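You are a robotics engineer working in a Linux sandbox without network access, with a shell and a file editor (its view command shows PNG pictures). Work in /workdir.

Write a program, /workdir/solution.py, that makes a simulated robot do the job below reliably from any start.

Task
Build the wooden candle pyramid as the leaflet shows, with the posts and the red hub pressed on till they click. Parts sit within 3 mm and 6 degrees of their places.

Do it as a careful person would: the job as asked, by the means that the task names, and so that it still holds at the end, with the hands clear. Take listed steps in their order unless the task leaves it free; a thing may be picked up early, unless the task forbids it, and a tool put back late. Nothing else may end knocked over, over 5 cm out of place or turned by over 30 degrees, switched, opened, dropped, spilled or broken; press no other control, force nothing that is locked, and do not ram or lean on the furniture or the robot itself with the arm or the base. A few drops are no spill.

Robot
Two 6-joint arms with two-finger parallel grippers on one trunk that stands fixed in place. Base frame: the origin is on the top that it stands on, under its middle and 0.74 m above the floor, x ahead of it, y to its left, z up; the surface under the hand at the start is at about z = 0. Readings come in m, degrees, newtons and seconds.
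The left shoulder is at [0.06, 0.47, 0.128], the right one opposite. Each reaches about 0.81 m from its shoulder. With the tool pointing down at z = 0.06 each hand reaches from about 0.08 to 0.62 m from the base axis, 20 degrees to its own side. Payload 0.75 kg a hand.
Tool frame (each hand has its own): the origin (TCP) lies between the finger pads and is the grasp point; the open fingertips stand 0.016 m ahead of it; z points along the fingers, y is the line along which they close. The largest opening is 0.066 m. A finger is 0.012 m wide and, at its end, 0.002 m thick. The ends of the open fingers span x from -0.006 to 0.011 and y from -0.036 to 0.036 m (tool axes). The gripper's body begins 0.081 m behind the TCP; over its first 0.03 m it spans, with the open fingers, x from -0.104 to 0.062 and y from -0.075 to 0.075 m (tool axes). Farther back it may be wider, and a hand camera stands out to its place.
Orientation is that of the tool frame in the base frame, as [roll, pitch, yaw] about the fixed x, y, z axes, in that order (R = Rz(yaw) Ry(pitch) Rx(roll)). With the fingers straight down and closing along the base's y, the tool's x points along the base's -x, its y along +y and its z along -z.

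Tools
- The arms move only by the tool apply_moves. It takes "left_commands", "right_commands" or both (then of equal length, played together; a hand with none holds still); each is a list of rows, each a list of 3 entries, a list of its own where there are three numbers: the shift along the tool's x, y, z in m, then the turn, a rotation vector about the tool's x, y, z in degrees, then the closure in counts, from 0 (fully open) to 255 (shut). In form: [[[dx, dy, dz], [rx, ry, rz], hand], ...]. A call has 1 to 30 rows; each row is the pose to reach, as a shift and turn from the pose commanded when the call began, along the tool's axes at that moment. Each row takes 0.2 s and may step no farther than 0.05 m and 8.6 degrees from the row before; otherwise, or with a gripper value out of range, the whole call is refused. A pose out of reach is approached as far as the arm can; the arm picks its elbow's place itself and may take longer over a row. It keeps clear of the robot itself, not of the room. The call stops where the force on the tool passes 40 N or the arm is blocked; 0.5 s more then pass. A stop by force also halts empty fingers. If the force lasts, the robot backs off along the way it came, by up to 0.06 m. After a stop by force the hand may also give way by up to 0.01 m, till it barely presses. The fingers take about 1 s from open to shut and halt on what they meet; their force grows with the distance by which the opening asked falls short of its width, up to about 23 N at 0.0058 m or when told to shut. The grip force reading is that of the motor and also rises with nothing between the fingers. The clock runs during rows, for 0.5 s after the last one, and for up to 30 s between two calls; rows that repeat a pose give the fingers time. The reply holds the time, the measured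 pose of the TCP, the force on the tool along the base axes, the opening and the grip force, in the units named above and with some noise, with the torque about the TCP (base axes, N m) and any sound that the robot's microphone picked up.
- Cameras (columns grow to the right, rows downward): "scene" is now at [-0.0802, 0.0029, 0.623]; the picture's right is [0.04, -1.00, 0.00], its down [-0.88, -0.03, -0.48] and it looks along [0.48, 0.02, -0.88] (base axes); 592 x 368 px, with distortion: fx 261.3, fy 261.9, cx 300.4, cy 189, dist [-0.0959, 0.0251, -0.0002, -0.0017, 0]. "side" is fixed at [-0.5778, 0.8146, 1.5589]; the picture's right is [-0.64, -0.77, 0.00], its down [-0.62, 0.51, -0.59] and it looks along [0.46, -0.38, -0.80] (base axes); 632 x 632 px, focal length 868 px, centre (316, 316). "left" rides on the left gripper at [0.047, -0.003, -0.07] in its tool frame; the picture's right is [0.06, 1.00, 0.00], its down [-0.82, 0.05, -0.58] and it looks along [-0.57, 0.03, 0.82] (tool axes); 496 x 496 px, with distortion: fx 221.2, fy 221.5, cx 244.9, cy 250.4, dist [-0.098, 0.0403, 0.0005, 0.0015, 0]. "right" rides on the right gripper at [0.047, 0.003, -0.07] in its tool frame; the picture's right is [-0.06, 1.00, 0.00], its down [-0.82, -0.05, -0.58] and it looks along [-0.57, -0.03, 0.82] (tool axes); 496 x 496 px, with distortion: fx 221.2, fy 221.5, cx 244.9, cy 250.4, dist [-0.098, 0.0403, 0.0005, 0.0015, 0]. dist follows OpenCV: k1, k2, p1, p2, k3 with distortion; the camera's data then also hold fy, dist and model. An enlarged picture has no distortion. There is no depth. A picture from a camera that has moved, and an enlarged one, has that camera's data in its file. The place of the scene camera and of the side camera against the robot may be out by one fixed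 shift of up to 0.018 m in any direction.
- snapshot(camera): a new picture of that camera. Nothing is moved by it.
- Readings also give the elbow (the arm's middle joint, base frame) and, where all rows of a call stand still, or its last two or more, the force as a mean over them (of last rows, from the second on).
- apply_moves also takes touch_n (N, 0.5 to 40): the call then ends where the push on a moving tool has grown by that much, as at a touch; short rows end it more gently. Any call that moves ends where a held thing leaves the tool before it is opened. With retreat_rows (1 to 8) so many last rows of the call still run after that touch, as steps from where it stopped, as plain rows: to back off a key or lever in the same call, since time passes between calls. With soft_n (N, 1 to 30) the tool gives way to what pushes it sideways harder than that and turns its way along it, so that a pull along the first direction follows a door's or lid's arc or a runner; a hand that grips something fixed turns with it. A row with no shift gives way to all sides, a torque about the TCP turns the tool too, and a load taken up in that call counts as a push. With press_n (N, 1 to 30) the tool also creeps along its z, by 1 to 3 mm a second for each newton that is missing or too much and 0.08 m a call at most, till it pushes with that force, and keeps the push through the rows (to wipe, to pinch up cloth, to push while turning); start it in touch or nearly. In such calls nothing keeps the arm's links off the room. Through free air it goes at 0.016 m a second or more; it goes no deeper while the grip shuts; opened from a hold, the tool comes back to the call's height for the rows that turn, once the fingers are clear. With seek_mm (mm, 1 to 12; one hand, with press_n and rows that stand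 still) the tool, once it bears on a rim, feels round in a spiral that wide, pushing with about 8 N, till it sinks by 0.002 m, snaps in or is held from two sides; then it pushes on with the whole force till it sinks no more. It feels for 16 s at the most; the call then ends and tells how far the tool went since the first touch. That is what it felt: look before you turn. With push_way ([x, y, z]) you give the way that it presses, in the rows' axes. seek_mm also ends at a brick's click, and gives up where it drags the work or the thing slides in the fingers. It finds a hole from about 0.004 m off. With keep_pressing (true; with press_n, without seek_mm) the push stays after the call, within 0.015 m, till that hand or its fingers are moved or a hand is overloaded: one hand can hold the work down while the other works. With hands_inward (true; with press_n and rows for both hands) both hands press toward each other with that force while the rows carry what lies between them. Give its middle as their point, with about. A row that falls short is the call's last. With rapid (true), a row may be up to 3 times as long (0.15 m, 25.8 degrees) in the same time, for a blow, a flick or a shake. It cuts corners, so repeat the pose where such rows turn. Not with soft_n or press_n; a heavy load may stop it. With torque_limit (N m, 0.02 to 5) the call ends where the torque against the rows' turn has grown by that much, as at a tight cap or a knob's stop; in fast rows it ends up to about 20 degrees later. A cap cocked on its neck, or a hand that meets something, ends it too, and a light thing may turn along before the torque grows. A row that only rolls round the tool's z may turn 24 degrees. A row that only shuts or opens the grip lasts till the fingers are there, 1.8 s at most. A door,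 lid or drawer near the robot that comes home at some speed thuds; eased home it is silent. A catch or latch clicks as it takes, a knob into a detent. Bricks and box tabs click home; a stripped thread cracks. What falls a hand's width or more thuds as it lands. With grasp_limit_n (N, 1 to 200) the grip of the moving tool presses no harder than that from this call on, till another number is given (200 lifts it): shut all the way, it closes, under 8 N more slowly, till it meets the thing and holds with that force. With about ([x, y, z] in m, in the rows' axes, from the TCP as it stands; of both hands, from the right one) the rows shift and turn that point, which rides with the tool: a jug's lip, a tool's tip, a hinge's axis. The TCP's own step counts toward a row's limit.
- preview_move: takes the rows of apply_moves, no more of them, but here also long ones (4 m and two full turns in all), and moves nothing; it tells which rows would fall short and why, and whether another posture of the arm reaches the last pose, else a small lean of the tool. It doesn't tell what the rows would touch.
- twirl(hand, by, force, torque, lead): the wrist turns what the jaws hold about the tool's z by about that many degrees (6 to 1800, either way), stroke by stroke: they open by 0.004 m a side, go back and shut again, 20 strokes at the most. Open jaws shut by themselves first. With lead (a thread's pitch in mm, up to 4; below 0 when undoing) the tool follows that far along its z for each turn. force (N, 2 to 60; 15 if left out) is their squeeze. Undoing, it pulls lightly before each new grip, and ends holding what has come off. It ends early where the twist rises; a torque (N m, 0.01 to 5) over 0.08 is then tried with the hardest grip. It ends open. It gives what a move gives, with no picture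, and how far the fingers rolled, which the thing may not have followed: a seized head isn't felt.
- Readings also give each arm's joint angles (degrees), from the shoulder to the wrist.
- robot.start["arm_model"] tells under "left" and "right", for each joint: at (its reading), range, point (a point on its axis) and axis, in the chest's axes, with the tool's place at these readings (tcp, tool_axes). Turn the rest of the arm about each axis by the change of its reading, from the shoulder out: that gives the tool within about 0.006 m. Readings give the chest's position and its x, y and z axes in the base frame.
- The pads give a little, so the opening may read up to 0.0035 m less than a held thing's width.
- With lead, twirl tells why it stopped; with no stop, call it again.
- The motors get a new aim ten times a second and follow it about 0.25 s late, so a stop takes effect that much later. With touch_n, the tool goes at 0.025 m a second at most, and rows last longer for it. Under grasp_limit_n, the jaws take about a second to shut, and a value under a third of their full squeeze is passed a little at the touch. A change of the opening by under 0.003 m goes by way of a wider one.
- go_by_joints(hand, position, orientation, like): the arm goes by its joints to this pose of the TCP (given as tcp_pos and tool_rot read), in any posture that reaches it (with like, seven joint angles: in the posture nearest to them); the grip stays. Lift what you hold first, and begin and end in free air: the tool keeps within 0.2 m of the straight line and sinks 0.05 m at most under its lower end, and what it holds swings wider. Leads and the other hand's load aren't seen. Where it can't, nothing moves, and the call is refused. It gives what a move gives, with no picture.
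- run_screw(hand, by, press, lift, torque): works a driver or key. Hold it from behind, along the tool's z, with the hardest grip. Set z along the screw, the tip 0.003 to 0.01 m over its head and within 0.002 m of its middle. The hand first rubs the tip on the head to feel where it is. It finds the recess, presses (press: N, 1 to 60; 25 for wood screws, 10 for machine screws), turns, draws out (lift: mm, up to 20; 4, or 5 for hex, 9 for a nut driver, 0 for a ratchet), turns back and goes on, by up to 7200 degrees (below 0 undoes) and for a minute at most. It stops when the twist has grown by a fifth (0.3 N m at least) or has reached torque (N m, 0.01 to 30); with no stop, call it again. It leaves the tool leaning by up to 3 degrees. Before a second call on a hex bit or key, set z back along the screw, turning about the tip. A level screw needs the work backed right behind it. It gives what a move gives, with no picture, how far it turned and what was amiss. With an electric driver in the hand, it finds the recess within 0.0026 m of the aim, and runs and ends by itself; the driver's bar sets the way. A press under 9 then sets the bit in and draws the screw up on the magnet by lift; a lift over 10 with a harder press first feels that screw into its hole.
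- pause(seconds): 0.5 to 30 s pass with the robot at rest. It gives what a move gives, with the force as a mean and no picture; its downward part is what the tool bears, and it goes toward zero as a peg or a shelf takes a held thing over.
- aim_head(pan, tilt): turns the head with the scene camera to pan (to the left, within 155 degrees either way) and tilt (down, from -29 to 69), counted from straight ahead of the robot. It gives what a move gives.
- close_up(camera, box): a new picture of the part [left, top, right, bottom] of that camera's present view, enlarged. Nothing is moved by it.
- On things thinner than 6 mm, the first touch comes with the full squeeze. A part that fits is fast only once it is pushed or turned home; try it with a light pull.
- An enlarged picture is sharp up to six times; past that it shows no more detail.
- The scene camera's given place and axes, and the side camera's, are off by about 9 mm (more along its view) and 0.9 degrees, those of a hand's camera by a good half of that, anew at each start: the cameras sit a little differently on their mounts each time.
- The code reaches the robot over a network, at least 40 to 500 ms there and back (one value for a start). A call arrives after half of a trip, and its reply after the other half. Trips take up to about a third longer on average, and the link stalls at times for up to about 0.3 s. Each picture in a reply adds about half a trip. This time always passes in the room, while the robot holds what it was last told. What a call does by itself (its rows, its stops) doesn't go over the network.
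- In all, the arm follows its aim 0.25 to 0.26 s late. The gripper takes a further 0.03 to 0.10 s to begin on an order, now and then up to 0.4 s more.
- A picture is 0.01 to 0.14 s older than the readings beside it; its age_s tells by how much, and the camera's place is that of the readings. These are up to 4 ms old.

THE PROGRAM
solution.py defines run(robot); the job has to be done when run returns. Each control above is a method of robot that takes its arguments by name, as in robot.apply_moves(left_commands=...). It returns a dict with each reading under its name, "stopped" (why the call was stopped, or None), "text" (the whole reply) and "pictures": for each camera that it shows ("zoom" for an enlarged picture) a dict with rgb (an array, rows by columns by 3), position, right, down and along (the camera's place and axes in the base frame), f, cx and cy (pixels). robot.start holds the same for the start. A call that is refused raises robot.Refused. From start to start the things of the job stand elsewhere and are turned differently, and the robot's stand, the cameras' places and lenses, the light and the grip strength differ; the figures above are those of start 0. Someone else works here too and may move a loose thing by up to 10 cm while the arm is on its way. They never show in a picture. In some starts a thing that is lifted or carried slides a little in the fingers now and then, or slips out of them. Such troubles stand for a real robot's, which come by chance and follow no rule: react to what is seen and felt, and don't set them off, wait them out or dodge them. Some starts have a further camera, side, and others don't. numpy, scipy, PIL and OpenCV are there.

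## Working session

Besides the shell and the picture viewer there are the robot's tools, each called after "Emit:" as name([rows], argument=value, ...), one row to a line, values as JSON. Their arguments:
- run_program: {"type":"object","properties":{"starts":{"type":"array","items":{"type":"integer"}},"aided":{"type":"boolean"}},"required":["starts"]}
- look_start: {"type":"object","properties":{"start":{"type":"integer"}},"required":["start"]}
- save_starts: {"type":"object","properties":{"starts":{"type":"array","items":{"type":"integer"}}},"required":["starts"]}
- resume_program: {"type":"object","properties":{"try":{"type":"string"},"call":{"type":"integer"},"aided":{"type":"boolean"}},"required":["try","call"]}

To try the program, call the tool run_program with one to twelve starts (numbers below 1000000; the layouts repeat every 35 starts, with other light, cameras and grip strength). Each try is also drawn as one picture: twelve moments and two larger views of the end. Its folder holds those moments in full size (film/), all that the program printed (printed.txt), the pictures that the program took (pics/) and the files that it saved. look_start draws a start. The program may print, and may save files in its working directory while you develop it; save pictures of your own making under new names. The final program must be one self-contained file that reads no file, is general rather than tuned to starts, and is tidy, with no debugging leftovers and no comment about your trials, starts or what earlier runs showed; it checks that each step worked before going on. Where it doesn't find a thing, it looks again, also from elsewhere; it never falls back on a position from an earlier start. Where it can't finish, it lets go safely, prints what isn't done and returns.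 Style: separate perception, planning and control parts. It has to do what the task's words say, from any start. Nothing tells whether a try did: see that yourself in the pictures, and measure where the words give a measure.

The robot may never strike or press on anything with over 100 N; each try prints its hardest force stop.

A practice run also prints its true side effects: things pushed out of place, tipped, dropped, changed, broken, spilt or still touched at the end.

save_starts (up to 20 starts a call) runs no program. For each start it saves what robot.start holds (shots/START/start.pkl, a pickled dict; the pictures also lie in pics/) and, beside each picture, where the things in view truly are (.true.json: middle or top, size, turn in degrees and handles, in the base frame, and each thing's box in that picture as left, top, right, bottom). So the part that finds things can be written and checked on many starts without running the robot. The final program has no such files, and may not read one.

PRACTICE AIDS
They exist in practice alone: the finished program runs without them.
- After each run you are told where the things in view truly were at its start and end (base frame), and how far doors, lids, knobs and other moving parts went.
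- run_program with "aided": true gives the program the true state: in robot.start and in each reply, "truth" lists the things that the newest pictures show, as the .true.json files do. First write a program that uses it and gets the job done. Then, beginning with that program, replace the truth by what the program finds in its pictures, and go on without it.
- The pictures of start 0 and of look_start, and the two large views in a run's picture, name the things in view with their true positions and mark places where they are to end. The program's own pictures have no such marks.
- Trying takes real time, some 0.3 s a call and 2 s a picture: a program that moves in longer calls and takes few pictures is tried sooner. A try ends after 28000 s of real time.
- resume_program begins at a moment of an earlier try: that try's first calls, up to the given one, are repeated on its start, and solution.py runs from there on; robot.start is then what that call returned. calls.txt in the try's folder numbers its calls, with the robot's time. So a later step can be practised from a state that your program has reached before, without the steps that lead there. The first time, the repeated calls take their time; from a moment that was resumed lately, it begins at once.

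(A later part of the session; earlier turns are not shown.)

```bash
cd /workdir && cat src/k_plan.py src/m_control.py
```

```text
# ======================================================================================
# Planning: which hand takes which part where, and by which grip
# ======================================================================================

class Grip:
    """The tool's frame in a part's, and the opening with which to take it. A spare grip only serves to move it."""

    def __init__(self, cost, frame, gap, spare=False):
        self.cost, self.frame, self.gap, self.spare = cost, frame, gap, spare


def pinches(z, depth, gap, best, fallen):
    """Grips on a turned part at the height z, with the TCP short of its axis by depth; and one to right it."""
    grips = [(abs(pitch - best) / 12, z, depth, pitch, False) for pitch in (10, 20, 30, 40)] + [(2, *fallen, True)]
    return [Grip(cost, pose(aimed(0, pitch), Z * z) @ shift(-1, 0, -depth), gap, spare) for cost, z, depth, pitch, spare in grips]


def nip(frame, yaw, pitch, beyond=0.0):
    """The tool on a straight part, with the fingertips this far beyond the frame's origin."""
    return frame @ pose(aimed(yaw, pitch)) @ shift(-2, 0, beyond - FINGER_TIP)


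def crossbar_grips():
    return [Grip(abs(pitch - 20) / 12 + abs(x) / 15, nip(shift(x, 0, 5), 180, pitch), 40, abs(x) > 30 or pitch < 0)
            for x in (0, -30, 30, -60, 60) for pitch in (-15, 5, 20, 35)]


def vane_grips():
    grips = [Grip(abs(pitch - 22) / 12, nip(shift(1, 0, 3.5), 180, pitch), 22) for pitch in (10, 20, 30, 40)]
    for yaw, pitch in itertools.product((0, 180), (-30, -10, 10, 25, 40)):
        for roll in range(0, 360, 15):
            stem = pose(rot(X * roll), (14, 0, 5.1))
            grips.append(Grip(1 + abs(wrap(roll, 90)) / 30, nip(stem, yaw, pitch, 3 + abs(wrap(roll, 90)) / 20), 24, True))
        for roll in (0, 180):
            blade = pose(rot(X * (BLADE_TWIST + roll)), (54, 0, 5))
            grips.append(Grip(4, nip(blade, yaw, pitch, 3.5), 48, True))
    return grips


class Handling:
    """How a kind is held and fitted.

    parting: the opening that lets it go; rim: its height over the seat where it meets it;
    aim: how closely it has to be lined up; spins: the turns about its axis that make no difference."""

    def __init__(self, grips, parting, rim, aim, spins=range(0, 360, 15), clicks=False):
        self.grips, self.parting, self.rim, self.aim, self.clicks = grips, parting, rim, aim, clicks
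        self.spins = [spin(angle) for angle in spins]


HANDLING = {
    TURNTABLE: Handling(pinches(50, 4, 40, 28, (50, 4, 55)), 40, 12, 0.9),
    SNOWMAN: Handling(pinches(15, 9, 38, 28, (14, 9, 50)), 36, 7.8, 0.9),
    POST: Handling(pinches(52, 4, 36, 20, (56, 10, 48)), 34, 12.2, 0.8, clicks=True),
    CANDLE: Handling(pinches(38, 6, 32, 22, (32, 13.5, 48)), 30, 11.2, 0.9),
    CROSSBAR: Handling(crossbar_grips(), 38, 16, 0.7, (0, 180)),
    HUB: Handling(pinches(26, 10, 34, 20, (26, 10, 48)), 32, 12, 0.8, clicks=True),
    VANE: Handling(vane_grips(), 17, 13, 0.6, (0,)),
}
STAND_OFF, LIFT = 45, 35
Move = collections.namedtuple('Move', 'cost hand part grip hold spot')


def strain(joints):
    """How awkward a posture is: near the end of the reach or of a joint's range, or twisted."""
    if joints is None or joints[2] < 30 or joints[4] < 16 or (np.abs(joints[[3, 5]]) > 158).any():
        return np.inf
    short = np.array([48 - joints[2], joints[2] - 140, 38 - joints[4], joints[4] - 105, abs(joints[5]) - 135]).clip(0)
    return float(abs(joints[3]) / 60 + abs(joints[5]) / 90 + short @ (0.15, 0.1, 0.12, 0.1, 0.1))


class Reach:
    """The best way for a hand to hold a part by one grip in one of several frames.

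    Its floor is known at once; its cost, which counts the room round the hand, is worked out on demand."""

    def __init__(self, space, frames, grip, rise=LIFT):
        self.space, self.grip, self.rise, self.frame = space, grip, rise, None
        self.options = sorted(((strain(space.kinematics.solve(frame @ grip.frame)), frame)
                               for frame in frames if frame[2] @ grip.frame[:, 2] < -0.5), key=FIRST)
        self.floor = self.options[0][0] if self.options else np.inf

    def cost(self):
        best = np.inf
        for floor, frame in self.options:
            if floor >= best - 0.3:
                break
            tool = frame @ self.grip.frame
            ways = (-STAND_OFF * tool[:3, 2], Z * self.rise)
            cost = max(floor, *(strain(self.space.kinematics.solve(moved(tool, way))) - 1 for way in ways))
            room = self.space.room_along(tool, *ways, enough=8.0) if cost < best else -1
            cost += (8 - room) / 3 if room >= 0 else np.inf
            if cost < best and -np.inf < self.space.room_at(moved(tool, ways[0] + Z * 50), enough=0.0) < 0:
                cost += 4
            if cost < best:
                best, self.frame = cost, frame
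        return best

    def hold(self, part):
        """The tool's frame in the part's."""
        return inverse(part.world()) @ self.frame @ self.grip.frame


def cheapest(choices, count=1, limit=np.inf):
    """The best few of the choices (extra cost, reaches, anything), each with its whole cost first."""
    best = []
    for floor, extra, reaches, about in sorted(((extra + sum(reach.floor for reach in reaches), extra, reaches, about)
                                                for extra, reaches, about in choices), key=FIRST):
        bar = best[-1][0] if len(best) == count else limit
        if floor >= bar:
            break
        for reach in reaches:
            floor += reach.cost - reach.floor if floor < bar else 0
        if floor < bar:
            best = sorted(best + [(floor, reaches, about)], key=FIRST)[:count]
    return best


class Planner:
    REGRIP = 7

    def __init__(self, scene):
        self.scene, self.hands = scene, list(scene.hands.values())
        self.grudges = collections.Counter()

    def space(self, hand, gap, *without, leeway=0):
        """The free space of the bare hand, with the other hand taken to be out of the way."""
        return Space(hand.kinematics, self.scene.shapes(hand.load, *self.hands, *without), gap, None, leeway)

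    def roadway(self, hand):
        """The free space of the hand as it is now, load and all."""
        load = carry(hand.load.frame, hand.load.kind.cloud) if hand.load else None
        return Space(hand.kinematics, self.scene.shapes(hand.load, hand), hand.gap, load)

    def at_rest(self, space, kind, frame, grip):
        return Reach(space, [frame @ turn for turn in HANDLING[kind].spins], grip)

    def at_seat(self, space, seat, grip):
        handling = HANDLING[seat.kind]
        return Reach(space, [seat.world() @ turn for turn in handling.spins], grip, rim_height(seat.kind) + 25)

    def picks(self, kind):
        """For each hand, loose part and grip: the extra cost and the reach."""
        for hand, part in itertools.product(self.hands, self.scene.loose(kind)):
            spaces = {gap: self.space(hand, gap, part) for gap in {grip.gap for grip in HANDLING[kind].grips}}
            frame = part.world()
            for grip in HANDLING[kind].grips:
                yield grip.cost + self.grudges[hand, grip], [self.at_rest(spaces[grip.gap], kind, frame, grip)], (hand, part)

    def fittings(self, kind):
        """For each hand, free seat and grip: the extra cost and the reach."""
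        for hand in self.hands:
            space = self.space(hand, HANDLING[kind].parting)
            for seat, grip in itertools.product(self.scene.free(kind), HANDLING[kind].grips):
                if not grip.spare:
                    yield grip.cost + self.grudges[hand, grip], [self.at_seat(space, seat, grip)], (hand, seat)

    def next_move(self, kind):
        """The best move of a loose part: straight to a seat, or to a spot from where it gets there."""
        picks, fittings = list(self.picks(kind)), list(self.fittings(kind))
        direct = [(extra, pick + fitting, (hand, part))
                  for (extra, pick, (hand, part)), (_, fitting, (other, _)) in itertools.product(picks, fittings)
                  if hand is other and pick[0].grip is fitting[0].grip]
        moves = [Move(cost, hand, part, pick.grip, pick.hold(part), None) for cost, (pick, _), (hand, part) in cheapest(direct)]
        if not moves or moves[0].cost > self.REGRIP + 6:
            firsts = [(cost, pick.grip, hand, (part, pick)) for cost, (pick,), (hand, part) in self.best_of_each(picks)]
            moves += [Move(cost, hand, part, pick.grip, pick.hold(part), put.frame) for cost, (put, _), (hand, (part, pick))
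                      in cheapest(self.handovers(kind, firsts, fittings), limit=moves[0].cost if moves else np.inf)]
        return min(moves, key=FIRST, default=None)

    def best_of_each(self, choices):
        return [best for hand in self.hands for best in cheapest([choice for choice in choices if choice[2][0] is hand], 2)]

    def handovers(self, kind, firsts, fittings):
        """The choices of setting a part down by one of the first grips, and taking it anew by one that fits it."""
        lasts = [(cost, fitting.grip, hand, None) for cost, (fitting,), (hand, _) in self.best_of_each(fittings)]
        spaces = {(hand, grip): self.space(hand, grip.gap) for _, grip, hand, _ in firsts + lasts}
        for spot in self.spots(kind) if firsts and lasts else ():
            puts, takes = ([(cost, self.at_rest(spaces[hand, grip], kind, spot, grip), (hand, about))
                            for cost, grip, hand, about in ends] for ends in (firsts, lasts))
            for (first, put, about), (last, take, _) in itertools.product(puts, takes):
                yield self.REGRIP + first + last, [put, take], about

    def held_grip(self, hand):
        """The grip by which the hand really holds its load."""
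        return Grip(0, inverse(hand.load.frame), max(HANDLING[hand.load.kind].parting, hand.gap + 9))

    def seat_for(self, hand):
        """A seat that the load can be brought to as it is held, and its frame there; else None."""
        kind, grip = hand.load.kind, self.held_grip(hand)
        space = self.space(hand, grip.gap, leeway=2)
        choices = [(0, [self.at_seat(space, seat, grip)], seat) for seat in self.scene.free(kind) if is_steady(kind, grip)]
        return next(((seat, reach.frame) for _, (reach,), seat in cheapest(choices)), None)

    def spot_for(self, hand, planned=None):
        """A frame on the table in which to set the load down as it is held; else None."""
        kind, grip = hand.load.kind, self.held_grip(hand)
        space = self.space(hand, grip.gap, leeway=2)
        options = (lambda: [(0, [self.at_rest(space, kind, planned, grip)], None)] if planned is not None else [],
                   lambda: self.handovers(kind, [(0, grip, hand, None)], list(self.fittings(kind))),
                   lambda: [(0, [self.at_rest(space, kind, spot, grip)], None) for spot in self.spots(kind)])
        return next((reaches[0].frame for choices in options for _, reaches, _ in cheapest(choices())), None)

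    def supplier(self, kind):
        """The hand that is to fit the next parts to the rotor: the one nearest to them, if it reaches."""
        seat = self.scene.free(kind)[0]
        axis = seat.parent.world()[:3, 3]

        def cost(hand):
            facing = shift(*axis) @ spin(bearing(hand.kinematics.shoulder - axis) - yaw_of(seat.frame)) @ seat.frame
            tool = moved(facing, Z * 40) @ HANDLING[kind].grips[2].frame
            away = sum(norm(hand.kinematics.shoulder - part.world()[:3, 3]) for part in self.scene.loose(kind))
            return strain(hand.kinematics.solve(tool)) > 3, away

        return min(self.hands, key=cost)

    def swing(self, hand, tool, kind):
        """How much nearer a swing of the rotor can bring a free seat to its supplier, and the poses of that swing."""
        best = (0, [])
        if not self.scene.free(kind):
            return best
        rotor = self.scene.one(TURNTABLE)
        axis, space = shift(*rotor.world()[:3, 3]), self.space(hand, HANDLING[kind].parting, *self.scene.family(rotor))
        facing = bearing(self.supplier(kind).kinematics.shoulder - axis[:3, 3])
        bearings = np.array([bearing(seat.world()[:3, 3] - axis[:3, 3]) - facing for seat in self.scene.free(kind)])
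        for step in (-5, 5):
            tools = []
            for angle in range(step, 25 * step, step):
                tools.append(axis @ spin(angle) @ inverse(axis) @ tool)
                ends = (tools[-1], tools[-1] @ shift(z=-STAND_OFF))
                awkward = max(strain(hand.kinematics.solve(end)) for end in ends)
                if awkward > 3.5 or space.room_at(*ends) < 3:
                    break
                before, after = (max(np.abs(wrap(bearings + turn)).min(), 20) for turn in (0, angle - 1.5 * step))
                best = max(best, (before - after - 8 * awkward, tools[:]), key=FIRST)
        return best

    def cranking(self, kind):
        """The best move that only turns the rotor, by a part already fitted to it."""
        moves = []
        for hand, seat in itertools.product(self.hands, self.scene.seats):
            if seat.kind is kind and seat.part and seat.parent is not self.scene.one(BASE):
                space = self.space(hand, HANDLING[kind].parting, seat.part)
                grips = [Grip(grip.cost, grip.frame, HANDLING[kind].parting) for grip in HANDLING[kind].grips if not grip.spare]
                for cost, (reach,), _ in cheapest([(grip.cost, [self.at_seat(space, seat, grip)], None) for grip in grips]):
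                    gain = self.swing(hand, reach.frame @ reach.grip.frame, kind)[0]
                    moves += [Move(cost - gain / 10, hand, seat.part, reach.grip, reach.hold(seat.part), None)] * int(gain > 0)
        return min(moves, key=FIRST, default=None)

    def outlook(self, hand, point, turn):
        """A pose well above everything from which the hand's camera sees the point, turned off the arm's heading."""
        yaw, space = bearing(point - hand.kinematics.shoulder) + turn, self.roadway(hand)
        for height, back, pitch in itertools.product((195, 250), (110, 160, 210), (15, 30) if turn else (35, 15)):
            tool = pose(aimed(yaw, pitch), point * (1, 1, 0) - heading(yaw) * back + Z * height)
            if strain(hand.kinematics.solve(tool)) < 3 and space.room_at(tool) >= 25:
                return tool
        return None

    def spots(self, kind):
        """Frames on the bare table where a part of this kind may be set down."""
        low, high = self.scene.table
        middle, radius = kind.solid.bounds()
        wide = np.linalg.norm((kind.cloud - middle)[:, :2], axis=1).max()
        places = np.pad(grid(*(np.arange(low[k] + 110, high[k] - 110, 45) for k in (0, 1))), ((0, 0), (0, 1)))
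        absent = self.hands + [hand.load for hand in self.hands]
        room = np.min([solid.distance(carry(inverse(frame), places + Z * 10)) for solid, frame in self.scene.shapes(*absent)], 0)
        places = places[np.argsort(-np.minimum(room, wide + 50) + np.abs(places - (270, 0, 0)) @ (0.1, 0.04, 0))]
        yaws = range(0, kind.period, 30) if kind.period >= 180 else [0]
        frames = (shift(*place) @ spin(yaw) @ shift(*-middle[:2]) @ kind.rests[0] for place in places[:40] for yaw in yaws)
        return [frame for frame in frames if self.scene.clearance(kind, frame, *absent) > 22]


def rim_height(kind):
    """The height over its seat where a part first meets the pyramid."""
    return SHAFT_TOP + WASHER_TOP - PLATE_TOP - POST_SHOULDER if kind is CROSSBAR else HANDLING[kind].rim


def is_steady(kind, grip):
    """Whether this grip is near enough to one that is meant for fitting the part."""
    handling = HANDLING[kind]
    steps = [difference(turn @ usual.frame, grip.frame) for usual in handling.grips if not usual.spare for turn in handling.spins]
    return abs(grip.frame[2, 1]) < 0.14 and any(norm(step[:3]) < 20 and norm(step[3:]) < 25 for step in steps)


def squarings(kind, hold):
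    """The rolls by which a part may square itself between the closing fingers."""
    askew = wrap(bearing(hold[1:3, 1]), 90)
    if kind is not VANE or abs(askew) < 8:
        return [np.eye(4)]
    return [shift(z=5.1) @ pose(rot(X * roll)) @ shift(z=-5.1) for roll in (0, askew, askew - 90 * np.sign(askew))]


# ======================================================================================
# Control: the link to the robot, and the hands
# ======================================================================================

class Setback(Exception):
    """A step did not go as planned."""


class Rig:
    """Every call goes through here, so that the belief follows the readings."""

    def __init__(self, robot):
        self.robot, self.belief, self.reading, self.clicks = robot, Belief(), robot.start, 0
        self.hands = {name: Hand(self, name) for name in SIDES}
        picture = robot.start['pictures']['scene']
        mast = Body(self.belief).put(None, np.eye(4), (8, 8, 8, 0.1, 0.1, 0.1))
        self.head = Camera(self.belief, 'scene', picture).put(mast, np.eye(4), (6, 6, 9, 1, 1, 1))
        self.head.link = camera_frame(picture)

    def call(self, name, **arguments):
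        try:
            reply = getattr(self.robot, name)(**arguments)
        except self.robot.Refused as refusal:
            raise Setback(f'{name} was refused: {refusal}') from refusal
        self.clicks += any(sound in reply['text'] for sound in ('heard: snap', 'heard: click'))
        if 'left_tcp_pos' in reply:
            self.reading = reply
            for hand in self.hands.values():
                hand.follow(hand.read_pose())
        return reply


class Hand(Body):
    """One gripper. Poses given to it are true ones; it allows for offsets, sag and friction."""

    FULL_GAP = 66
    WANDER = (0.5, 0.5, 0.5, 0.2, 0.2, 0.2)
    RUN_UP = np.array([0, 0.8, 0.8, 0, 0, 0])

    def __init__(self, rig, name):
        super().__init__(rig.belief)
        self.rig, self.name, self.kinematics = rig, name, Kinematics(SIDES[name])
        self.parking = np.array([-8.0 * SIDES[name], -8, 72, 0, 100, 0])
        self.arm = Linkage(rig.belief, self.kinematics)
        self.put(self.arm, np.eye(4), self.WANDER)
        self.link = shift(0.9, 0.2, 0.9)
        self.follow(self.read_pose())
        picture = rig.reading['pictures'][name]
        self.camera = Camera(rig.belief, name, picture).put(self, np.eye(4), (5, 5, 5, 0.5, 0.5, 0.5))
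        self.camera.link = inverse(self.read_pose()) @ camera_frame(picture)
        self.drag, self.learnt = np.zeros(6), np.zeros((2, 6))
        self.order, self.adrift, self.closure, self.load = self.read_pose(), True, 0, None

    def read(self, what):
        return np.array(self.rig.reading[f'{self.name}_{what}'], float)

    def read_pose(self):
        return pose(Rotation.from_euler('xyz', self.read('tool_rot'), degrees=True).as_matrix(), 1000 * self.read('tcp_pos'))

    @property
    def gap(self):
        return round(1000 * float(self.read('finger_gap')), 1)

    @property
    def opening(self):
        """The gap that was last asked for."""
        return self.FULL_GAP * (1 - self.closure / 255)

    def follow(self, read_pose):
        joints = self.kinematics.solve(read_pose, False)
        self.fade(np.exp(-max(np.abs(joints - self.arm.joints).max() - 0.2, 0) / 25), self.WANDER)
        self.arm.joints = joints

    def joints(self):
        """The posture in which an ideal arm would hold the tool where this one does."""
        return self.kinematics.solve(self.world(), False)

    def shapes(self):
        tool = self.world()
        frames = self.kinematics.frames(self.arm.joints + self.arm.offsets)
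        return [(make_fingers(round(2 * self.gap) / 2), tool), (PALM, tool), *zip(LINKS, frames)]

    def take_over(self):
        """Makes the commanded pose a known one: the present. Only in free air."""
        self.order = self.kinematics.forward(self.arm.joints - self.lag(self.arm.joints))
        self.rig.call('go_by_joints', hand=self.name, position=list(self.order[:3, 3] / 1000),
                      orientation=list(Rotation.from_matrix(self.order[:3, :3]).as_euler('xyz', degrees=True)),
                      like=list(self.read('joint angles')))
        self.adrift = False

    def send(self, orders):
        """Plays commanded poses, as the motors read them."""
        for first in range(0, len(orders), 30):
            steps = [difference(self.order, order) for order in orders[first:first + 30]]
            rows = [[list(step[:3] / 1000), list(step[3:]), self.closure] for step in steps]
            reply = self.rig.call('apply_moves', **{f'{self.name}_commands': rows})
            self.order = orders[first + len(rows) - 1]
            if reply['stopped']:
                self.order, self.adrift = self.read_pose(), True
                raise Setback(f'the {self.name} arm was stopped: {reply["stopped"]}')

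    def lag(self, joints):
        """How far from its aim each joint rests, through sag and the friction of its last motion."""
        lever = norm((carry(self.kinematics.forward(joints), -110 * Z) - self.kinematics.shoulder)[:2]) / 1000
        sag, friction = np.array([(0, 2.2 * lever, 0.47, 0, 0.1, 0), (0.12, 0.2 + 1.25 * lever, 0.52, 0.16, 0.16, 0.17)])
        return sag - friction * self.drag + (self.learnt * (1 + np.outer((1, -1), self.drag)) / 2).sum(0)

    def motor_joints(self, tool):
        """What the joints read when the true tool is at this pose."""
        return self.kinematics.solve(tool @ inverse(self.link @ self.frame), False) - self.arm.offsets

    def lead(self, postures):
        """The aims that bring the joints through these readings."""
        aims = []
        for last, joints in zip([self.arm.joints] + postures, postures):
            self.drag = np.clip(self.drag + (joints - last) / 0.12, -1, 1)
            aims.append(joints - self.lag(joints))
        return aims

    def play(self, aims):
        orders = [self.order]
        for aim in aims:
            step = difference(orders[-1], self.kinematics.forward(aim))
            count = int(max(norm(step[:3]) / 48, norm(step[3:]) / 8.3)) + 1
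            orders += [nudge(orders[-1], step * (k + 1) / count) for k in range(count)]
        self.send(orders[1:])

    def move(self, postures, rate=0.3, keep=False):
        """Goes through these postures in free air, and learns from where it comes to rest.

        The joints marked in keep return to the aims that they have, so that friction holds them."""
        aim, drag = self.kinematics.solve(self.order, False), self.drag
        aims = [np.where(keep, aim + joints - postures[-1], new) for joints, new in zip(postures, self.lead(postures))]
        self.drag = np.where(keep, drag, self.drag)
        self.play(aims + aims[-1:])
        miss = np.where(keep, 0, np.clip(self.arm.joints - postures[-1], -1, 1))
        self.learnt = self.learnt + rate * miss * (np.outer((1, -1), self.drag) > 0.5)

    def approach(self, tool, way, keep=False):
        """Comes to the pose along this way, with a run-up that takes up the big joints' friction."""
        goal = self.motor_joints(tool)
        change = goal - self.motor_joints(moved(tool, -way))
        start = goal - np.where(change < -0.3 * self.RUN_UP, -1, 1) * np.maximum(np.abs(change), self.RUN_UP)
        self.move([start, start, goal], 0.4, keep)

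    def stroke(self, way, stride=5):
        """Shifts the command straight on, perhaps into contact; joints with no part in it stay put."""
        now = self.world()
        lead = self.kinematics.solve(self.order, False) - self.motor_joints(now)
        shares = np.linspace(0, 1, int(norm(way) / stride) + 2)[1:]
        aims = [lead + self.motor_joints(moved(now, way * share)) for share in shares]
        self.play(aims + aims[-1:])

    def line(self, tool, stride):
        start = self.world()
        step = difference(start, tool)
        count = int(max(norm(step[:3]), 4 * norm(step[3:])) / stride) + 1
        return [nudge(start, step * (k + 1) / count) for k in range(count)]

    def glide(self, tool, stride=12):
        self.move([self.motor_joints(step) for step in self.line(tool, stride)])

    def travel(self, postures):
        """Follows a route, easing in and out of each leg."""
        tools, last = [], self.joints()
        for joints in postures:
            count = int(max(joint_travel(joints - last) / 30, np.abs(joints - last).max() / 6)) + 2
            shares = np.arange(1, count + 1) / count
            tools += [self.kinematics.forward(last + (joints - last) * share)
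                      for share in shares - 0.06 * np.sin(2 * np.pi * shares)]
            last = joints
        self.move([self.motor_joints(tool) for tool in tools], 0.15)

    def set_gap(self, gap):
        closure = int(np.clip(round(255 * (1 - gap / self.FULL_GAP)), 0, 255))
        if closure != self.closure:
            self.closure = closure
            self.send([self.order] * (2 + int(abs(gap - self.gap) / 12)))

    def relax(self):
        """Takes the push off the tool."""
        self.play(self.lead([self.arm.joints]) * 2)
```

```bash
cd /workdir && cat src/n_skills.py src/o_job.py dev/trace.py
```

```text
# ======================================================================================
# Control: the skills. Each checks its outcome and raises a Setback if it is not as planned.
# ======================================================================================

class Worker:
    # Doubts about a part in the hand, as shifts and turns of the tool.
    GRASPED, CARRIED, SLID = (1.2, 1, 1.2, 2, 3, 2), (0.3, 0.1, 0.3, 0.2, 0.6, 0.2), (3, 1, 3, 3, 7, 3)
    LET_GO = (1.5, 1.5, 3, 3, 3, 3)
    SIDEWAYS_JOINTS = np.array([1, 0, 0, 1, 0, 1], bool)

    def __init__(self, rig, scene, eyes, planner):
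        self.rig, self.scene, self.eyes, self.planner = rig, scene, eyes, planner

    # ---- Getting about

    def travel(self, hand, joints, margin=14):
        route = self.planner.roadway(hand).route(hand.joints(), joints, margin)
        if route is None:
            raise Setback(f'the {hand.name} arm has no free way')
        hand.travel(route)
        if hand.load:
            hand.load.loosen(self.CARRIED, np.eye(4))

    def go(self, hand, tool, margin=14):
        self.travel(hand, hand.kinematics.solve(tool, False), margin)

    def park(self, *hands):
        for hand in hands:
            if np.abs(hand.joints() - hand.parking).max() > 8:
                self.travel(hand, hand.parking)

    def back_off(self, hand):
        """After a setback: finds out whether the load is still there, and draws back into free air."""
        if hand.load:
            hand.relax()
            if hand.gap < 3:
                self.scene.forget(hand.load)
                hand.load = None
            elif any(seat.holds(hand.load) for seat in self.scene.free()):
                self.let_go(hand)
        if self.planner.roadway(hand).room(hand.joints()) < 8:
            hand.stroke(Z * (rim_height(hand.load.kind) + 25) if hand.load else -STAND_OFF * hand.world()[:3, 2], 8)
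        if hand.adrift:
            hand.take_over()

    # ---- Taking a part

    def reach_for(self, move):
        """Brings the open fingers round the part, looking at it twice on the way."""
        hand, part = move.hand, move.part
        planned = part.world() @ move.hold
        hand.set_gap(min(move.grip.gap, hand.opening))
        self.go(hand, planned @ shift(z=-STAND_OFF))
        hand.set_gap(move.grip.gap)
        if not self.eyes.look(hand.camera, part):
            self.scene.forget(part)
            raise Setback(f'the {part.kind.name} is not where it was')
        tool = part.world() @ move.hold
        if self.planner.space(hand, move.grip.gap, part, leeway=2).room_along(tool, -STAND_OFF * tool[:3, 2]) < 0:
            raise Setback(f'there is no room to take the {part.kind.name} this way')
        if norm(difference(planned, tool)) > 8:
            self.go(hand, tool @ shift(z=-STAND_OFF))
        hand.approach(tool @ shift(z=-18), 14 * tool[:3, 2])
        self.eyes.look(hand.camera, part)
        hand.stroke((part.world() @ move.hold)[:3, 3] - hand.world()[:3, 3])

    def pick(self, move):
        hand, part = move.hand, move.part
        self.reach_for(move)
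        hand.set_gap(0)
        if hand.gap < 3:
            self.scene.forget(part)
            hand.set_gap(move.grip.gap)
            raise Setback(f'the fingers missed the {part.kind.name}')
        hand.load = part.put(hand, inverse(hand.world()) @ part.world(), self.GRASPED, np.eye(4))
        part.slack = (self.SLID, np.eye(4))
        hand.glide(moved(hand.world(), Z * LIFT), 8)
        self.check_load(hand, self.eyes.frame(hand.camera, [part]), squarings(part.kind, move.hold))

    def check_load(self, hand, view, changes=(np.eye(4),)):
        if hand.gap < 3 or not self.eyes.measure(hand.camera, view, hand.load, changes):
            raise Setback(f'the {hand.load.kind.name} is not in the hand as it should be')

    # ---- Fitting it

    def watch(self, hand, seat, turning=False):
        """Measures the load and what it is to go onto in one picture."""
        beside = [thing for thing in self.scene.pyramid() if seat.kind is CROSSBAR and thing.kind in (TURNTABLE, POST)]
        view = self.eyes.frame(hand.camera, [hand.load, seat.parent, *beside])
        self.check_load(hand, view)
        turning = turning and seat.kind in (SNOWMAN, VANE)
        if not (self.eyes.measure_turning if turning else self.eyes.measure)(hand.camera, view, seat.parent):
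            raise Setback(f'the {seat.parent.kind.name} is not where it was')
        for thing in beside:
            self.eyes.measure(hand.camera, view, thing)

    def miss(self, hand, seat, offset=0 * Z):
        """How the load lies against its seat: shifts and turns, along and across the arm and up."""
        part, axes = hand.load.world(), rot(Z * hand.arm.joints[0])
        goal = moved(seat.nearest(part), offset)
        return np.r_[(part[:3, 3] - goal[:3, 3]) @ axes, rotvec(part @ inverse(goal)) @ axes]

    def line_up(self, hand, seat, offset, run_up):
        """Approaches the place just over the seat again and again, till the load is in line."""
        aim, keep = HANDLING[seat.kind].aim, False
        for attempt in range(10):
            hand.approach(moved(seat.nearest(hand.load.world()), offset) @ inverse(hand.load.frame), -run_up * Z, keep)
            if attempt == 0:
                self.watch(hand, seat)
            along, across, up, roll, pitch, yaw = np.abs(self.miss(hand, seat, offset))
            sideways = across < aim and roll < 1.5 and yaw < (0.5 if seat.kind is CROSSBAR else 1.5)
            if sideways and along < 1.2 * aim and pitch < 1.5 and up < 3:
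                break
            keep = self.SIDEWAYS_JOINTS & sideways

    def enter(self, hand, seat, rim, offset=0 * Z, run_up=14):
        """Lowers the load past the rim. Where it bears on the rim, it tries again, later a little to the side."""
        for attempt in range(7):
            aside = heading(100 * attempt) * 0.8 * (attempt > 2)
            self.line_up(hand, seat, offset + aside + Z * (rim + 4.5), run_up)
            hand.stroke(-Z * (self.miss(hand, seat)[2] - rim + 6))
            if self.miss(hand, seat)[2] < rim - 2.5:
                return
            hand.load.loosen(self.CARRIED, np.eye(4))
            if seat.kind in (SNOWMAN, VANE):
                hand.relax()
                hand.stroke(Z * (run_up + 4))
                self.watch(hand, seat, True)
        raise Setback(f'the {seat.kind.name} would not go in')

    def press_home(self, hand, seat):
        clicks = self.rig.clicks
        try:
            hand.stroke(-Z * (self.miss(hand, seat)[2] + 2))
            for _ in range(10 if HANDLING[seat.kind].clicks else 3):
                if self.rig.clicks > clicks or not HANDLING[seat.kind].clicks and self.miss(hand, seat)[2] < 1:
                    break
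                hand.stroke(-3 * Z)
        finally:
            seat.clicked = self.rig.clicks > clicks

    def fit(self, hand, seat, frame):
        kind, height = seat.kind, rim_height(seat.kind)
        self.go(hand, moved(frame, Z * (height + 27)) @ inverse(hand.load.frame))
        self.watch(hand, seat, True)
        if norm(difference(frame, seat.nearest(frame))) > 15:
            raise Setback(f'the seat for the {kind.name} has moved')
        if kind is CROSSBAR:
            tip = carry(self.scene.one(TURNTABLE).world(), Z * SHAFT_TOP)
            self.enter(hand, seat, height, (tip - seat.world()[:3, 3]) * (1, 1, 0))
            hand.glide(moved(seat.nearest(frame), Z * 28) @ inverse(hand.load.frame), 6)
        self.enter(hand, seat, HANDLING[kind].rim, run_up=10 if kind is CROSSBAR else 14)
        self.press_home(hand, seat)
        if not seat.clicked:
            self.watch(hand, seat)
        if not seat.clicked and not seat.holds(hand.load):
            raise Setback(f'the {kind.name} did not go home')
        self.let_go(hand, seat)

    def set_down(self, hand, frame):
        part = hand.load
        self.go(hand, moved(frame, Z * LIFT) @ inverse(part.frame))
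        self.check_load(hand, self.eyes.frame(hand.camera, [part]))
        hand.approach(moved(frame, Z * 10) @ inverse(part.frame), -14 * Z)
        hand.stroke(-Z * (carry(part.world(), part.kind.cloud)[:, 2].min() + 2.5), 4)
        self.let_go(hand)

    # ---- Letting go

    def let_go(self, hand, seat=None):
        """Opens the fingers, draws back and looks where the part has stayed."""
        part, gap = hand.load, self.planner.held_grip(hand).gap
        hand.relax()
        part.put(None, seat.nearest(part.world()) if seat else part.world(), self.LET_GO)
        seat, hand.load = self.scene.settle(part, self.LET_GO), None
        hand.set_gap(gap)
        self.withdraw(hand, part, seat is not None and part.kind is VANE)

    def crank(self, move):
        self.reach_for(move)
        self.withdraw(move.hand, move.part, True)

    def withdraw(self, hand, part, cranking):
        """Draws the open fingers off the part. Cranking, they first swing the rotor round by it."""
        tools = self.planner.swing(hand, moved(hand.world(), Z), part.kind)[1] if cranking else []
        if tools:
            rotor, before = self.scene.one(TURNTABLE), hand.world()
            hand.move([hand.motor_joints(tool) for tool in tools], 0.15)
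            rotor.change(spin(rotvec(hand.world() @ inverse(before))[2]))
        hand.glide(hand.world() @ shift(z=-STAND_OFF), 10)
        on_rotor = part.parent is not None and part.kind in (SNOWMAN, VANE)
        view = self.eyes.frame(hand.camera, [part] + [part.parent] * on_rotor)
        if on_rotor:
            self.eyes.measure_turning(hand.camera, view, part.parent)
        if not self.eyes.measure(hand.camera, view, part):
            self.scene.forget(part)
            raise Setback(f'the {part.kind.name} did not stay where it was put')
        self.scene.settle(part, (0.5, 0.5, 0.5, 1, 1, 1))


# ======================================================================================
# The job
# ======================================================================================

class Job:
    """Works through the leaflet, always from what is known now, and looks again after every setback."""

    MOST_MOVES, MOST_SETBACKS, TILT = 80, 30, 63

    def __init__(self, robot):
        self.rig = Rig(robot)
        self.scene = Scene(self.rig)
        self.eyes, self.planner = Eyes(self.rig, self.scene), Planner(self.scene)
        self.survey = Survey(self.rig, self.scene, self.eyes)
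        self.worker = Worker(self.rig, self.scene, self.eyes, self.planner)
        self.hands = list(self.rig.hands.values())
        self.move, self.fumbles = None, 0

    def prepare(self):
        """Clears the view, finds everything, and brings the hands' cameras and the head's into agreement."""
        for hand in self.hands:
            hand.take_over()
            hand.travel([hand.parking])
        self.rig.call('aim_head', pan=0, tilt=self.TILT)
        view = self.survey.overview(self.rig.head)
        self.survey.map_table(view)
        self.survey.sweep(self.rig.head, view)
        base = self.scene.one(BASE)
        for hand in self.hands:
            self.eyes.find_mount(hand)
            for turn in (45, 0, -45):
                tool = self.planner.outlook(hand, base.world()[:3, 3], turn)
                if tool is not None:
                    self.worker.go(hand, tool, 25)
                    self.eyes.look(hand.camera, base)
            self.worker.park(hand)
        self.survey.map_table(self.survey.overview(self.rig.head))

    def find_lost(self):
        """Looks with the head, straight ahead and to both sides, and then with the hands."""
        self.worker.park(*self.hands)
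        for pan in (0, 35, -35):
            self.rig.call('aim_head', pan=pan, tilt=self.TILT)
            if self.survey.sweep(self.rig.head, self.survey.overview(self.rig.head)):
                break
        self.rig.call('aim_head', pan=0, tilt=self.TILT)

    def take_next(self, kind):
        self.survey.review()
        if self.scene.lost():
            self.find_lost()
        self.move = self.planner.next_move(kind) or self.planner.cranking(kind)
        if self.move is None:
            raise Setback(f'no {kind.name} can be brought to its place')
        self.worker.park(*(hand for hand in self.hands if hand is not self.move.hand))
        self.fumbles = 0
        if self.move.part.parent is None:
            self.worker.pick(self.move)
        else:
            self.worker.crank(self.move)

    def put_load(self, hand, kind):
        place = self.planner.seat_for(hand) if hand.load.kind is kind and self.fumbles < 3 else None
        if place:
            return self.worker.fit(hand, *place)
        spot = self.planner.spot_for(hand, self.move.spot)
        if spot is None:
            raise Setback(f'there is no place to put the {hand.load.kind.name}')
        return self.worker.set_down(hand, spot)

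    def advance(self):
        kind = self.scene.free()[0].kind
        loaded = [hand for hand in self.hands if hand.load]
        if loaded:
            self.put_load(loaded[0], kind)
        else:
            self.take_next(kind)

    def run(self):
        self.prepare()
        setbacks, upset = 0, False
        for _ in range(self.MOST_MOVES):
            try:
                for hand in self.hands if upset else ():
                    self.worker.back_off(hand)
                upset = False
                if not self.scene.free():
                    break
                self.advance()
            except Setback as setback:
                print(f'Setback: {setback}.')
                setbacks, upset, self.fumbles = setbacks + 1, True, self.fumbles + 1
                if self.move:
                    self.planner.grudges[self.move.hand, self.move.grip] += 1.5
                if setbacks > self.MOST_SETBACKS:
                    break
        self.worker.park(*self.hands)
        missing = collections.Counter(seat.kind.name for seat in self.scene.free())
        print('Not done: ' + ', '.join(f'{count} x {name}' for name, count in missing.items()) if missing else 'The pyramid is built.')


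def run(robot):
    Job(robot).run()


# ---------------------------------------------------------------- development tracing (not in the final file)
import os, time, traceback, pickle
np.set_printoptions(precision=2, suppress=True, linewidth=220)
LOG = open('log.txt', 'w'); T00 = time.time(); ST = dict(call=0, fit=0, t=0.0, truth=[]); CPU = collections.Counter()
def log(*a): print(f'[{ST["call"]}|{ST["t"]:.0f}]', *a, file=LOG, flush=True)
def patch(cls, name):
    def deco(f):
        old = getattr(cls, name)
        def new(self, *a, **k): return f(old, self, *a, **k)
        setattr(cls, name, new)
    return deco
def timed(cls, name):
    @patch(cls, name)
    def _(old, self, *a, **k):
        t = time.process_time()
        try: return old(self, *a, **k)
        finally: CPU[name] += time.process_time() - t
def pz(f): return f'{f[:3,3].round(1)} yaw {yaw_of(f):.0f} tilt {tilt_of(f):.1f}'
@patch(Rig, 'call')
def _(old, self, name, **k):
    r = old(self, name, **k); ST['call'] += 1; ST['t'] = r.get('time', ST['t'])
    if r.get('truth'): ST['truth'] = r['truth']
    extra = [l for l in r['text'].split('\n') if l and not l.startswith(('left', 'right', 'time', 'chest', 'head'))]
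    if extra and name != 'close_up': log('  TEXT', extra, r.get('stopped'))
    return r
FITS = []
@patch(Eyes, 'fit')
def _(old, self, camera, view, body, change=np.eye(4)):
    prior = self.belief.between(camera, body)[0]; f = old(self, camera, view, body, change); FITS.append((f, difference(prior, f.frame))); return f
@patch(Eyes, 'measure')
def _(old, self, camera, view, body, *a):
    FITS.clear(); ok = old(self, camera, view, body, *a); ST['fit'] += 1
    f, d = max(FITS, key=lambda e: e[0].merit())
    log(f'  fit {ST["fit"]} {camera.name} {body.kind.name} {"ok" if ok else "FAIL"} sup', '/'.join(f'{e[0].support:.2f}' for e in FITS), f'n {f.count:.0f} sur {f.surprise:.1f}', d)
    os.makedirs('fits', exist_ok=True); im = view.rgb.copy()
    for p in Outline(view, body.kind.solid, f.frame, self.others(camera, body), count=400).pixels:
        cv2.circle(im, tuple(np.round(p * 16).astype(int)), 10, (0, 255, 255), -1, cv2.LINE_AA, 4)
    cv2.putText(im, f'{body.kind.name} {f.support:.2f}', (4, 44), 0, 0.6, (255, 255, 0), 2)
    cv2.imwrite(f'fits/{ST["fit"]:03d}.jpg', im[:, :, ::-1], [1, 85])
    return ok
@patch(Eyes, 'measure_turning')
def _(old, self, camera, view, body):
    y = yaw_of(body.world()); ok = old(self, camera, view, body); log(f'  turned {body.kind.name} by {wrap(yaw_of(body.world()) - y):.1f}'); return ok
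@patch(Eyes, 'find_mount')
def _(old, self, hand):
    ok = old(self, hand); log('mount', hand.name, ok, difference(np.eye(4), hand.camera.frame)); return ok
def state(hand): return f'F {hand.read("ft_force")} gap {hand.gap} q {hand.arm.joints.round(0)}'
@patch(Worker, 'travel')
def _(old, self, hand, joints, *a):
    sp = self.planner.roadway(hand); log(f'travel {hand.name} to', hand.kinematics.forward(joints)[:3, 3].round(), joints.round(), f'room {sp.room(hand.joints()):.1f} {sp.room(joints):.1f}')
    return old(self, hand, joints, *a)
@patch(Worker, 'pick')
def _(old, self, move):
    g = move.grip; log(f'===== PICK {move.part.kind.name} {move.hand.name} cost {move.cost:.1f} grip {HANDLING[move.part.kind].grips.index(g)} spare {g.spare} at', pz(move.part.world()), 'spot' if move.spot is not None else '')
    old(self, move); log('  in hand', difference(move.hold, inverse(move.part.frame)), state(move.hand))
@patch(Worker, 'reach_for')
def _(old, self, move):
    old(self, move); log('  grasp miss', difference(move.part.world() @ move.hold, move.hand.world()), state(move.hand))
@patch(Worker, 'crank')
def _(old, self, move): log('===== CRANK', move.hand.name); old(self, move)
@patch(Worker, 'fit')
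def _(old, self, hand, seat, frame): log('----- FIT', seat.kind.name, hand.name, pz(frame)); old(self, hand, seat, frame)
@patch(Worker, 'set_down')
def _(old, self, hand, frame): log('----- SET DOWN', hand.load.kind.name, pz(frame)); old(self, hand, frame)
@patch(Worker, 'line_up')
def _(old, self, hand, seat, offset, run_up):
    n = ST['call']; ST['seat'] = seat; old(self, hand, seat, offset, run_up); log(f'  lined up in {ST["call"] - n - 1}', self.miss(hand, seat, offset))
@patch(Hand, 'stroke')
def _(old, self, way, *a):
    old(self, way, *a)
    if self.load: log(f'  stroke {way[2]:.1f}', JOB.worker.miss(self, ST['seat']) if ST.get('seat') and ST['seat'].kind is self.load.kind else '', state(self))
@patch(Worker, 'withdraw')
def _(old, self, hand, part, cranking):
    ST['seat'] = None; old(self, hand, part, cranking); seat = [s for s in self.scene.seats if s.part is part]
    log('  LEFT', part.kind.name, 'seated ' + str(difference(seat[0].nearest(part.world()), part.world())) if seat else 'loose ' + pz(part.world()))
    near = [t for t in ST['truth'] if part.kind.name in t['name']]
    if near:
        t = min(near, key=lambda t: norm(np.array(t['centre']) * 1000 - carry(part.world(), part.kind.solid.bounds()[0]))); log('  TRUTH', np.array(t['centre']) * 1000, t['yaw'], t['tilt'], 'believed', pz(part.world()))
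@patch(Planner, 'swing')
def _(old, self, *a):
    r = old(self, *a); log(f'  swing gain {r[0]:.0f} by {5 * len(r[1])}'); return r
@patch(Scene, 'forget')
def _(old, self, thing): log('  FORGET', thing.kind.name, pz(thing.world())); old(self, thing)
@patch(Survey, 'confirm')
def _(old, self, camera, thing, frame):
    ok = old(self, camera, thing, frame)
    if ok: log('  FOUND', thing.kind.name, pz(thing.world()))
    return ok
@patch(Setback, '__init__')
def _(old, self, *a): log('!!!!! SETBACK', *a); old(self, *a)
@patch(Job, 'prepare')
def _(old, self):
    old(self); log('prepared; lost', [t.kind.name for t in self.scene.lost()], 'offsets', *(h.arm.offsets for h in self.hands), 'table', self.scene.table)
    for t in ST['truth']:
        if 'base' in t['name']: log('  base error', self.scene.one(BASE).world()[:2, 3] - np.array(t['centre'][:2]) * 1000)
for c, n in ((Planner, 'next_move'), (Planner, 'spot_for'), (Planner, 'seat_for'), (Space, 'route'), (Eyes, 'measure'), (Eyes, 'measure_turning'), (Survey, 'search')): timed(c, n)
def run(robot):
    global JOB
    try:
        JOB = Job(robot); JOB.run()
    except Exception:
        log('CRASH', traceback.format_exc()); raise
    finally:
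        log('END free', [s.kind.name for s in JOB.scene.free()], 'real', round(time.time() - T00), 'cpu', round(time.process_time()), {k: round(v) for k, v in CPU.items()})
```

```bash
cd /workdir && ls runs/026_start0/ runs | head -80; ls dev data shots | head -150
```

```text
runs:
001_start0
003_start0
004_start0
005_start0
006_start0
007_start0
008_start0
008_start5
008_start8
009_start0
009_start3
010_start0
011_start0
012_start0
013_start0
014_start0
015_start0
016_start0
017_start0
018_start0
019_start0
019_start3
019_start5
020_start0
020_start105
020_start35
020_start70
021_start0
021_start1
021_start2
021_start3
021_start4
021_start5
021_start6
021_start7
021_start8
021_start9
022_start10
022_start11
022_start12
022_start13
022_start14
022_start15
022_start16
022_start17
022_start18
022_start19
022_start3
022_start4
023_start0
023_start12
023_start5
023_start8
024_start0
025_start1
025_start2
025_start3
026_start0

runs/026_start0/:
calls.txt
film
film.png
leaf0.png
leaf1.png
leaf2.png
pics
printed.txt
solution.py
data:
0.pkl
1.pkl
10.pkl
11.pkl
12.pkl
13.pkl
14.pkl
15.pkl
16.pkl
17.pkl
18.pkl
19.pkl
2.pkl
3.pkl
4.pkl
5.pkl
6.pkl
7.pkl
8.pkl
9.pkl
found0.pkl
found1.pkl
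found10.pkl
found11.pkl
found12.pkl
found13.pkl
found14.pkl
found15.pkl
found16.pkl
found17.pkl
found18.pkl
found19.pkl
found2.pkl
found3.pkl
found4.pkl
found5.pkl
found6.pkl
found7.pkl
found8.pkl
found9.pkl
prev.pkl

dev:
__pycache__
basefits.pkl
bot2.py
colors0.py
devlib.py
dry.py
e_prev1.py
e_prev2.py
e_prev3.py
exp.py
fake.py
fit_base.pkl
fit_base2.pkl
fit_base3.pkl
fit_candle.pkl
fit_hub.pkl
fit_post.pkl
fit_snow.pkl
fit_tt.pkl
fit_vane.pkl
fit_vane2.pkl
leaf.pkl
lib.py
models0.py
mont.py
mounts.pkl
plot.py
s_full1.py
survey_all.sh
t1.py
t10.py
t11.py
t12.py
t2.py
t3.py
t4.py
t5.py
t6.py
t7.py
t8.py
t9.py
trace.py
u1.py
u2.py
u3.py
u4.py
u5.py
u6.py
u7.py
u8.py
u9.py
v1.py
v2.py
v3.py
v4.py
w1.py
w2.py
w3.py
w4.py
w5.py
w6.py
w7.py
w8.py
w9.py
x1.py
x2.py
x3.py
x4.py
x5.py
y1.py
y2.py
y3.py
y4.py
y5.py
y6.py
y7.py

shots:
0
1
10
11
12
13
14
15
16
17
18
19
2
3
4
5
6
7
8
9
```

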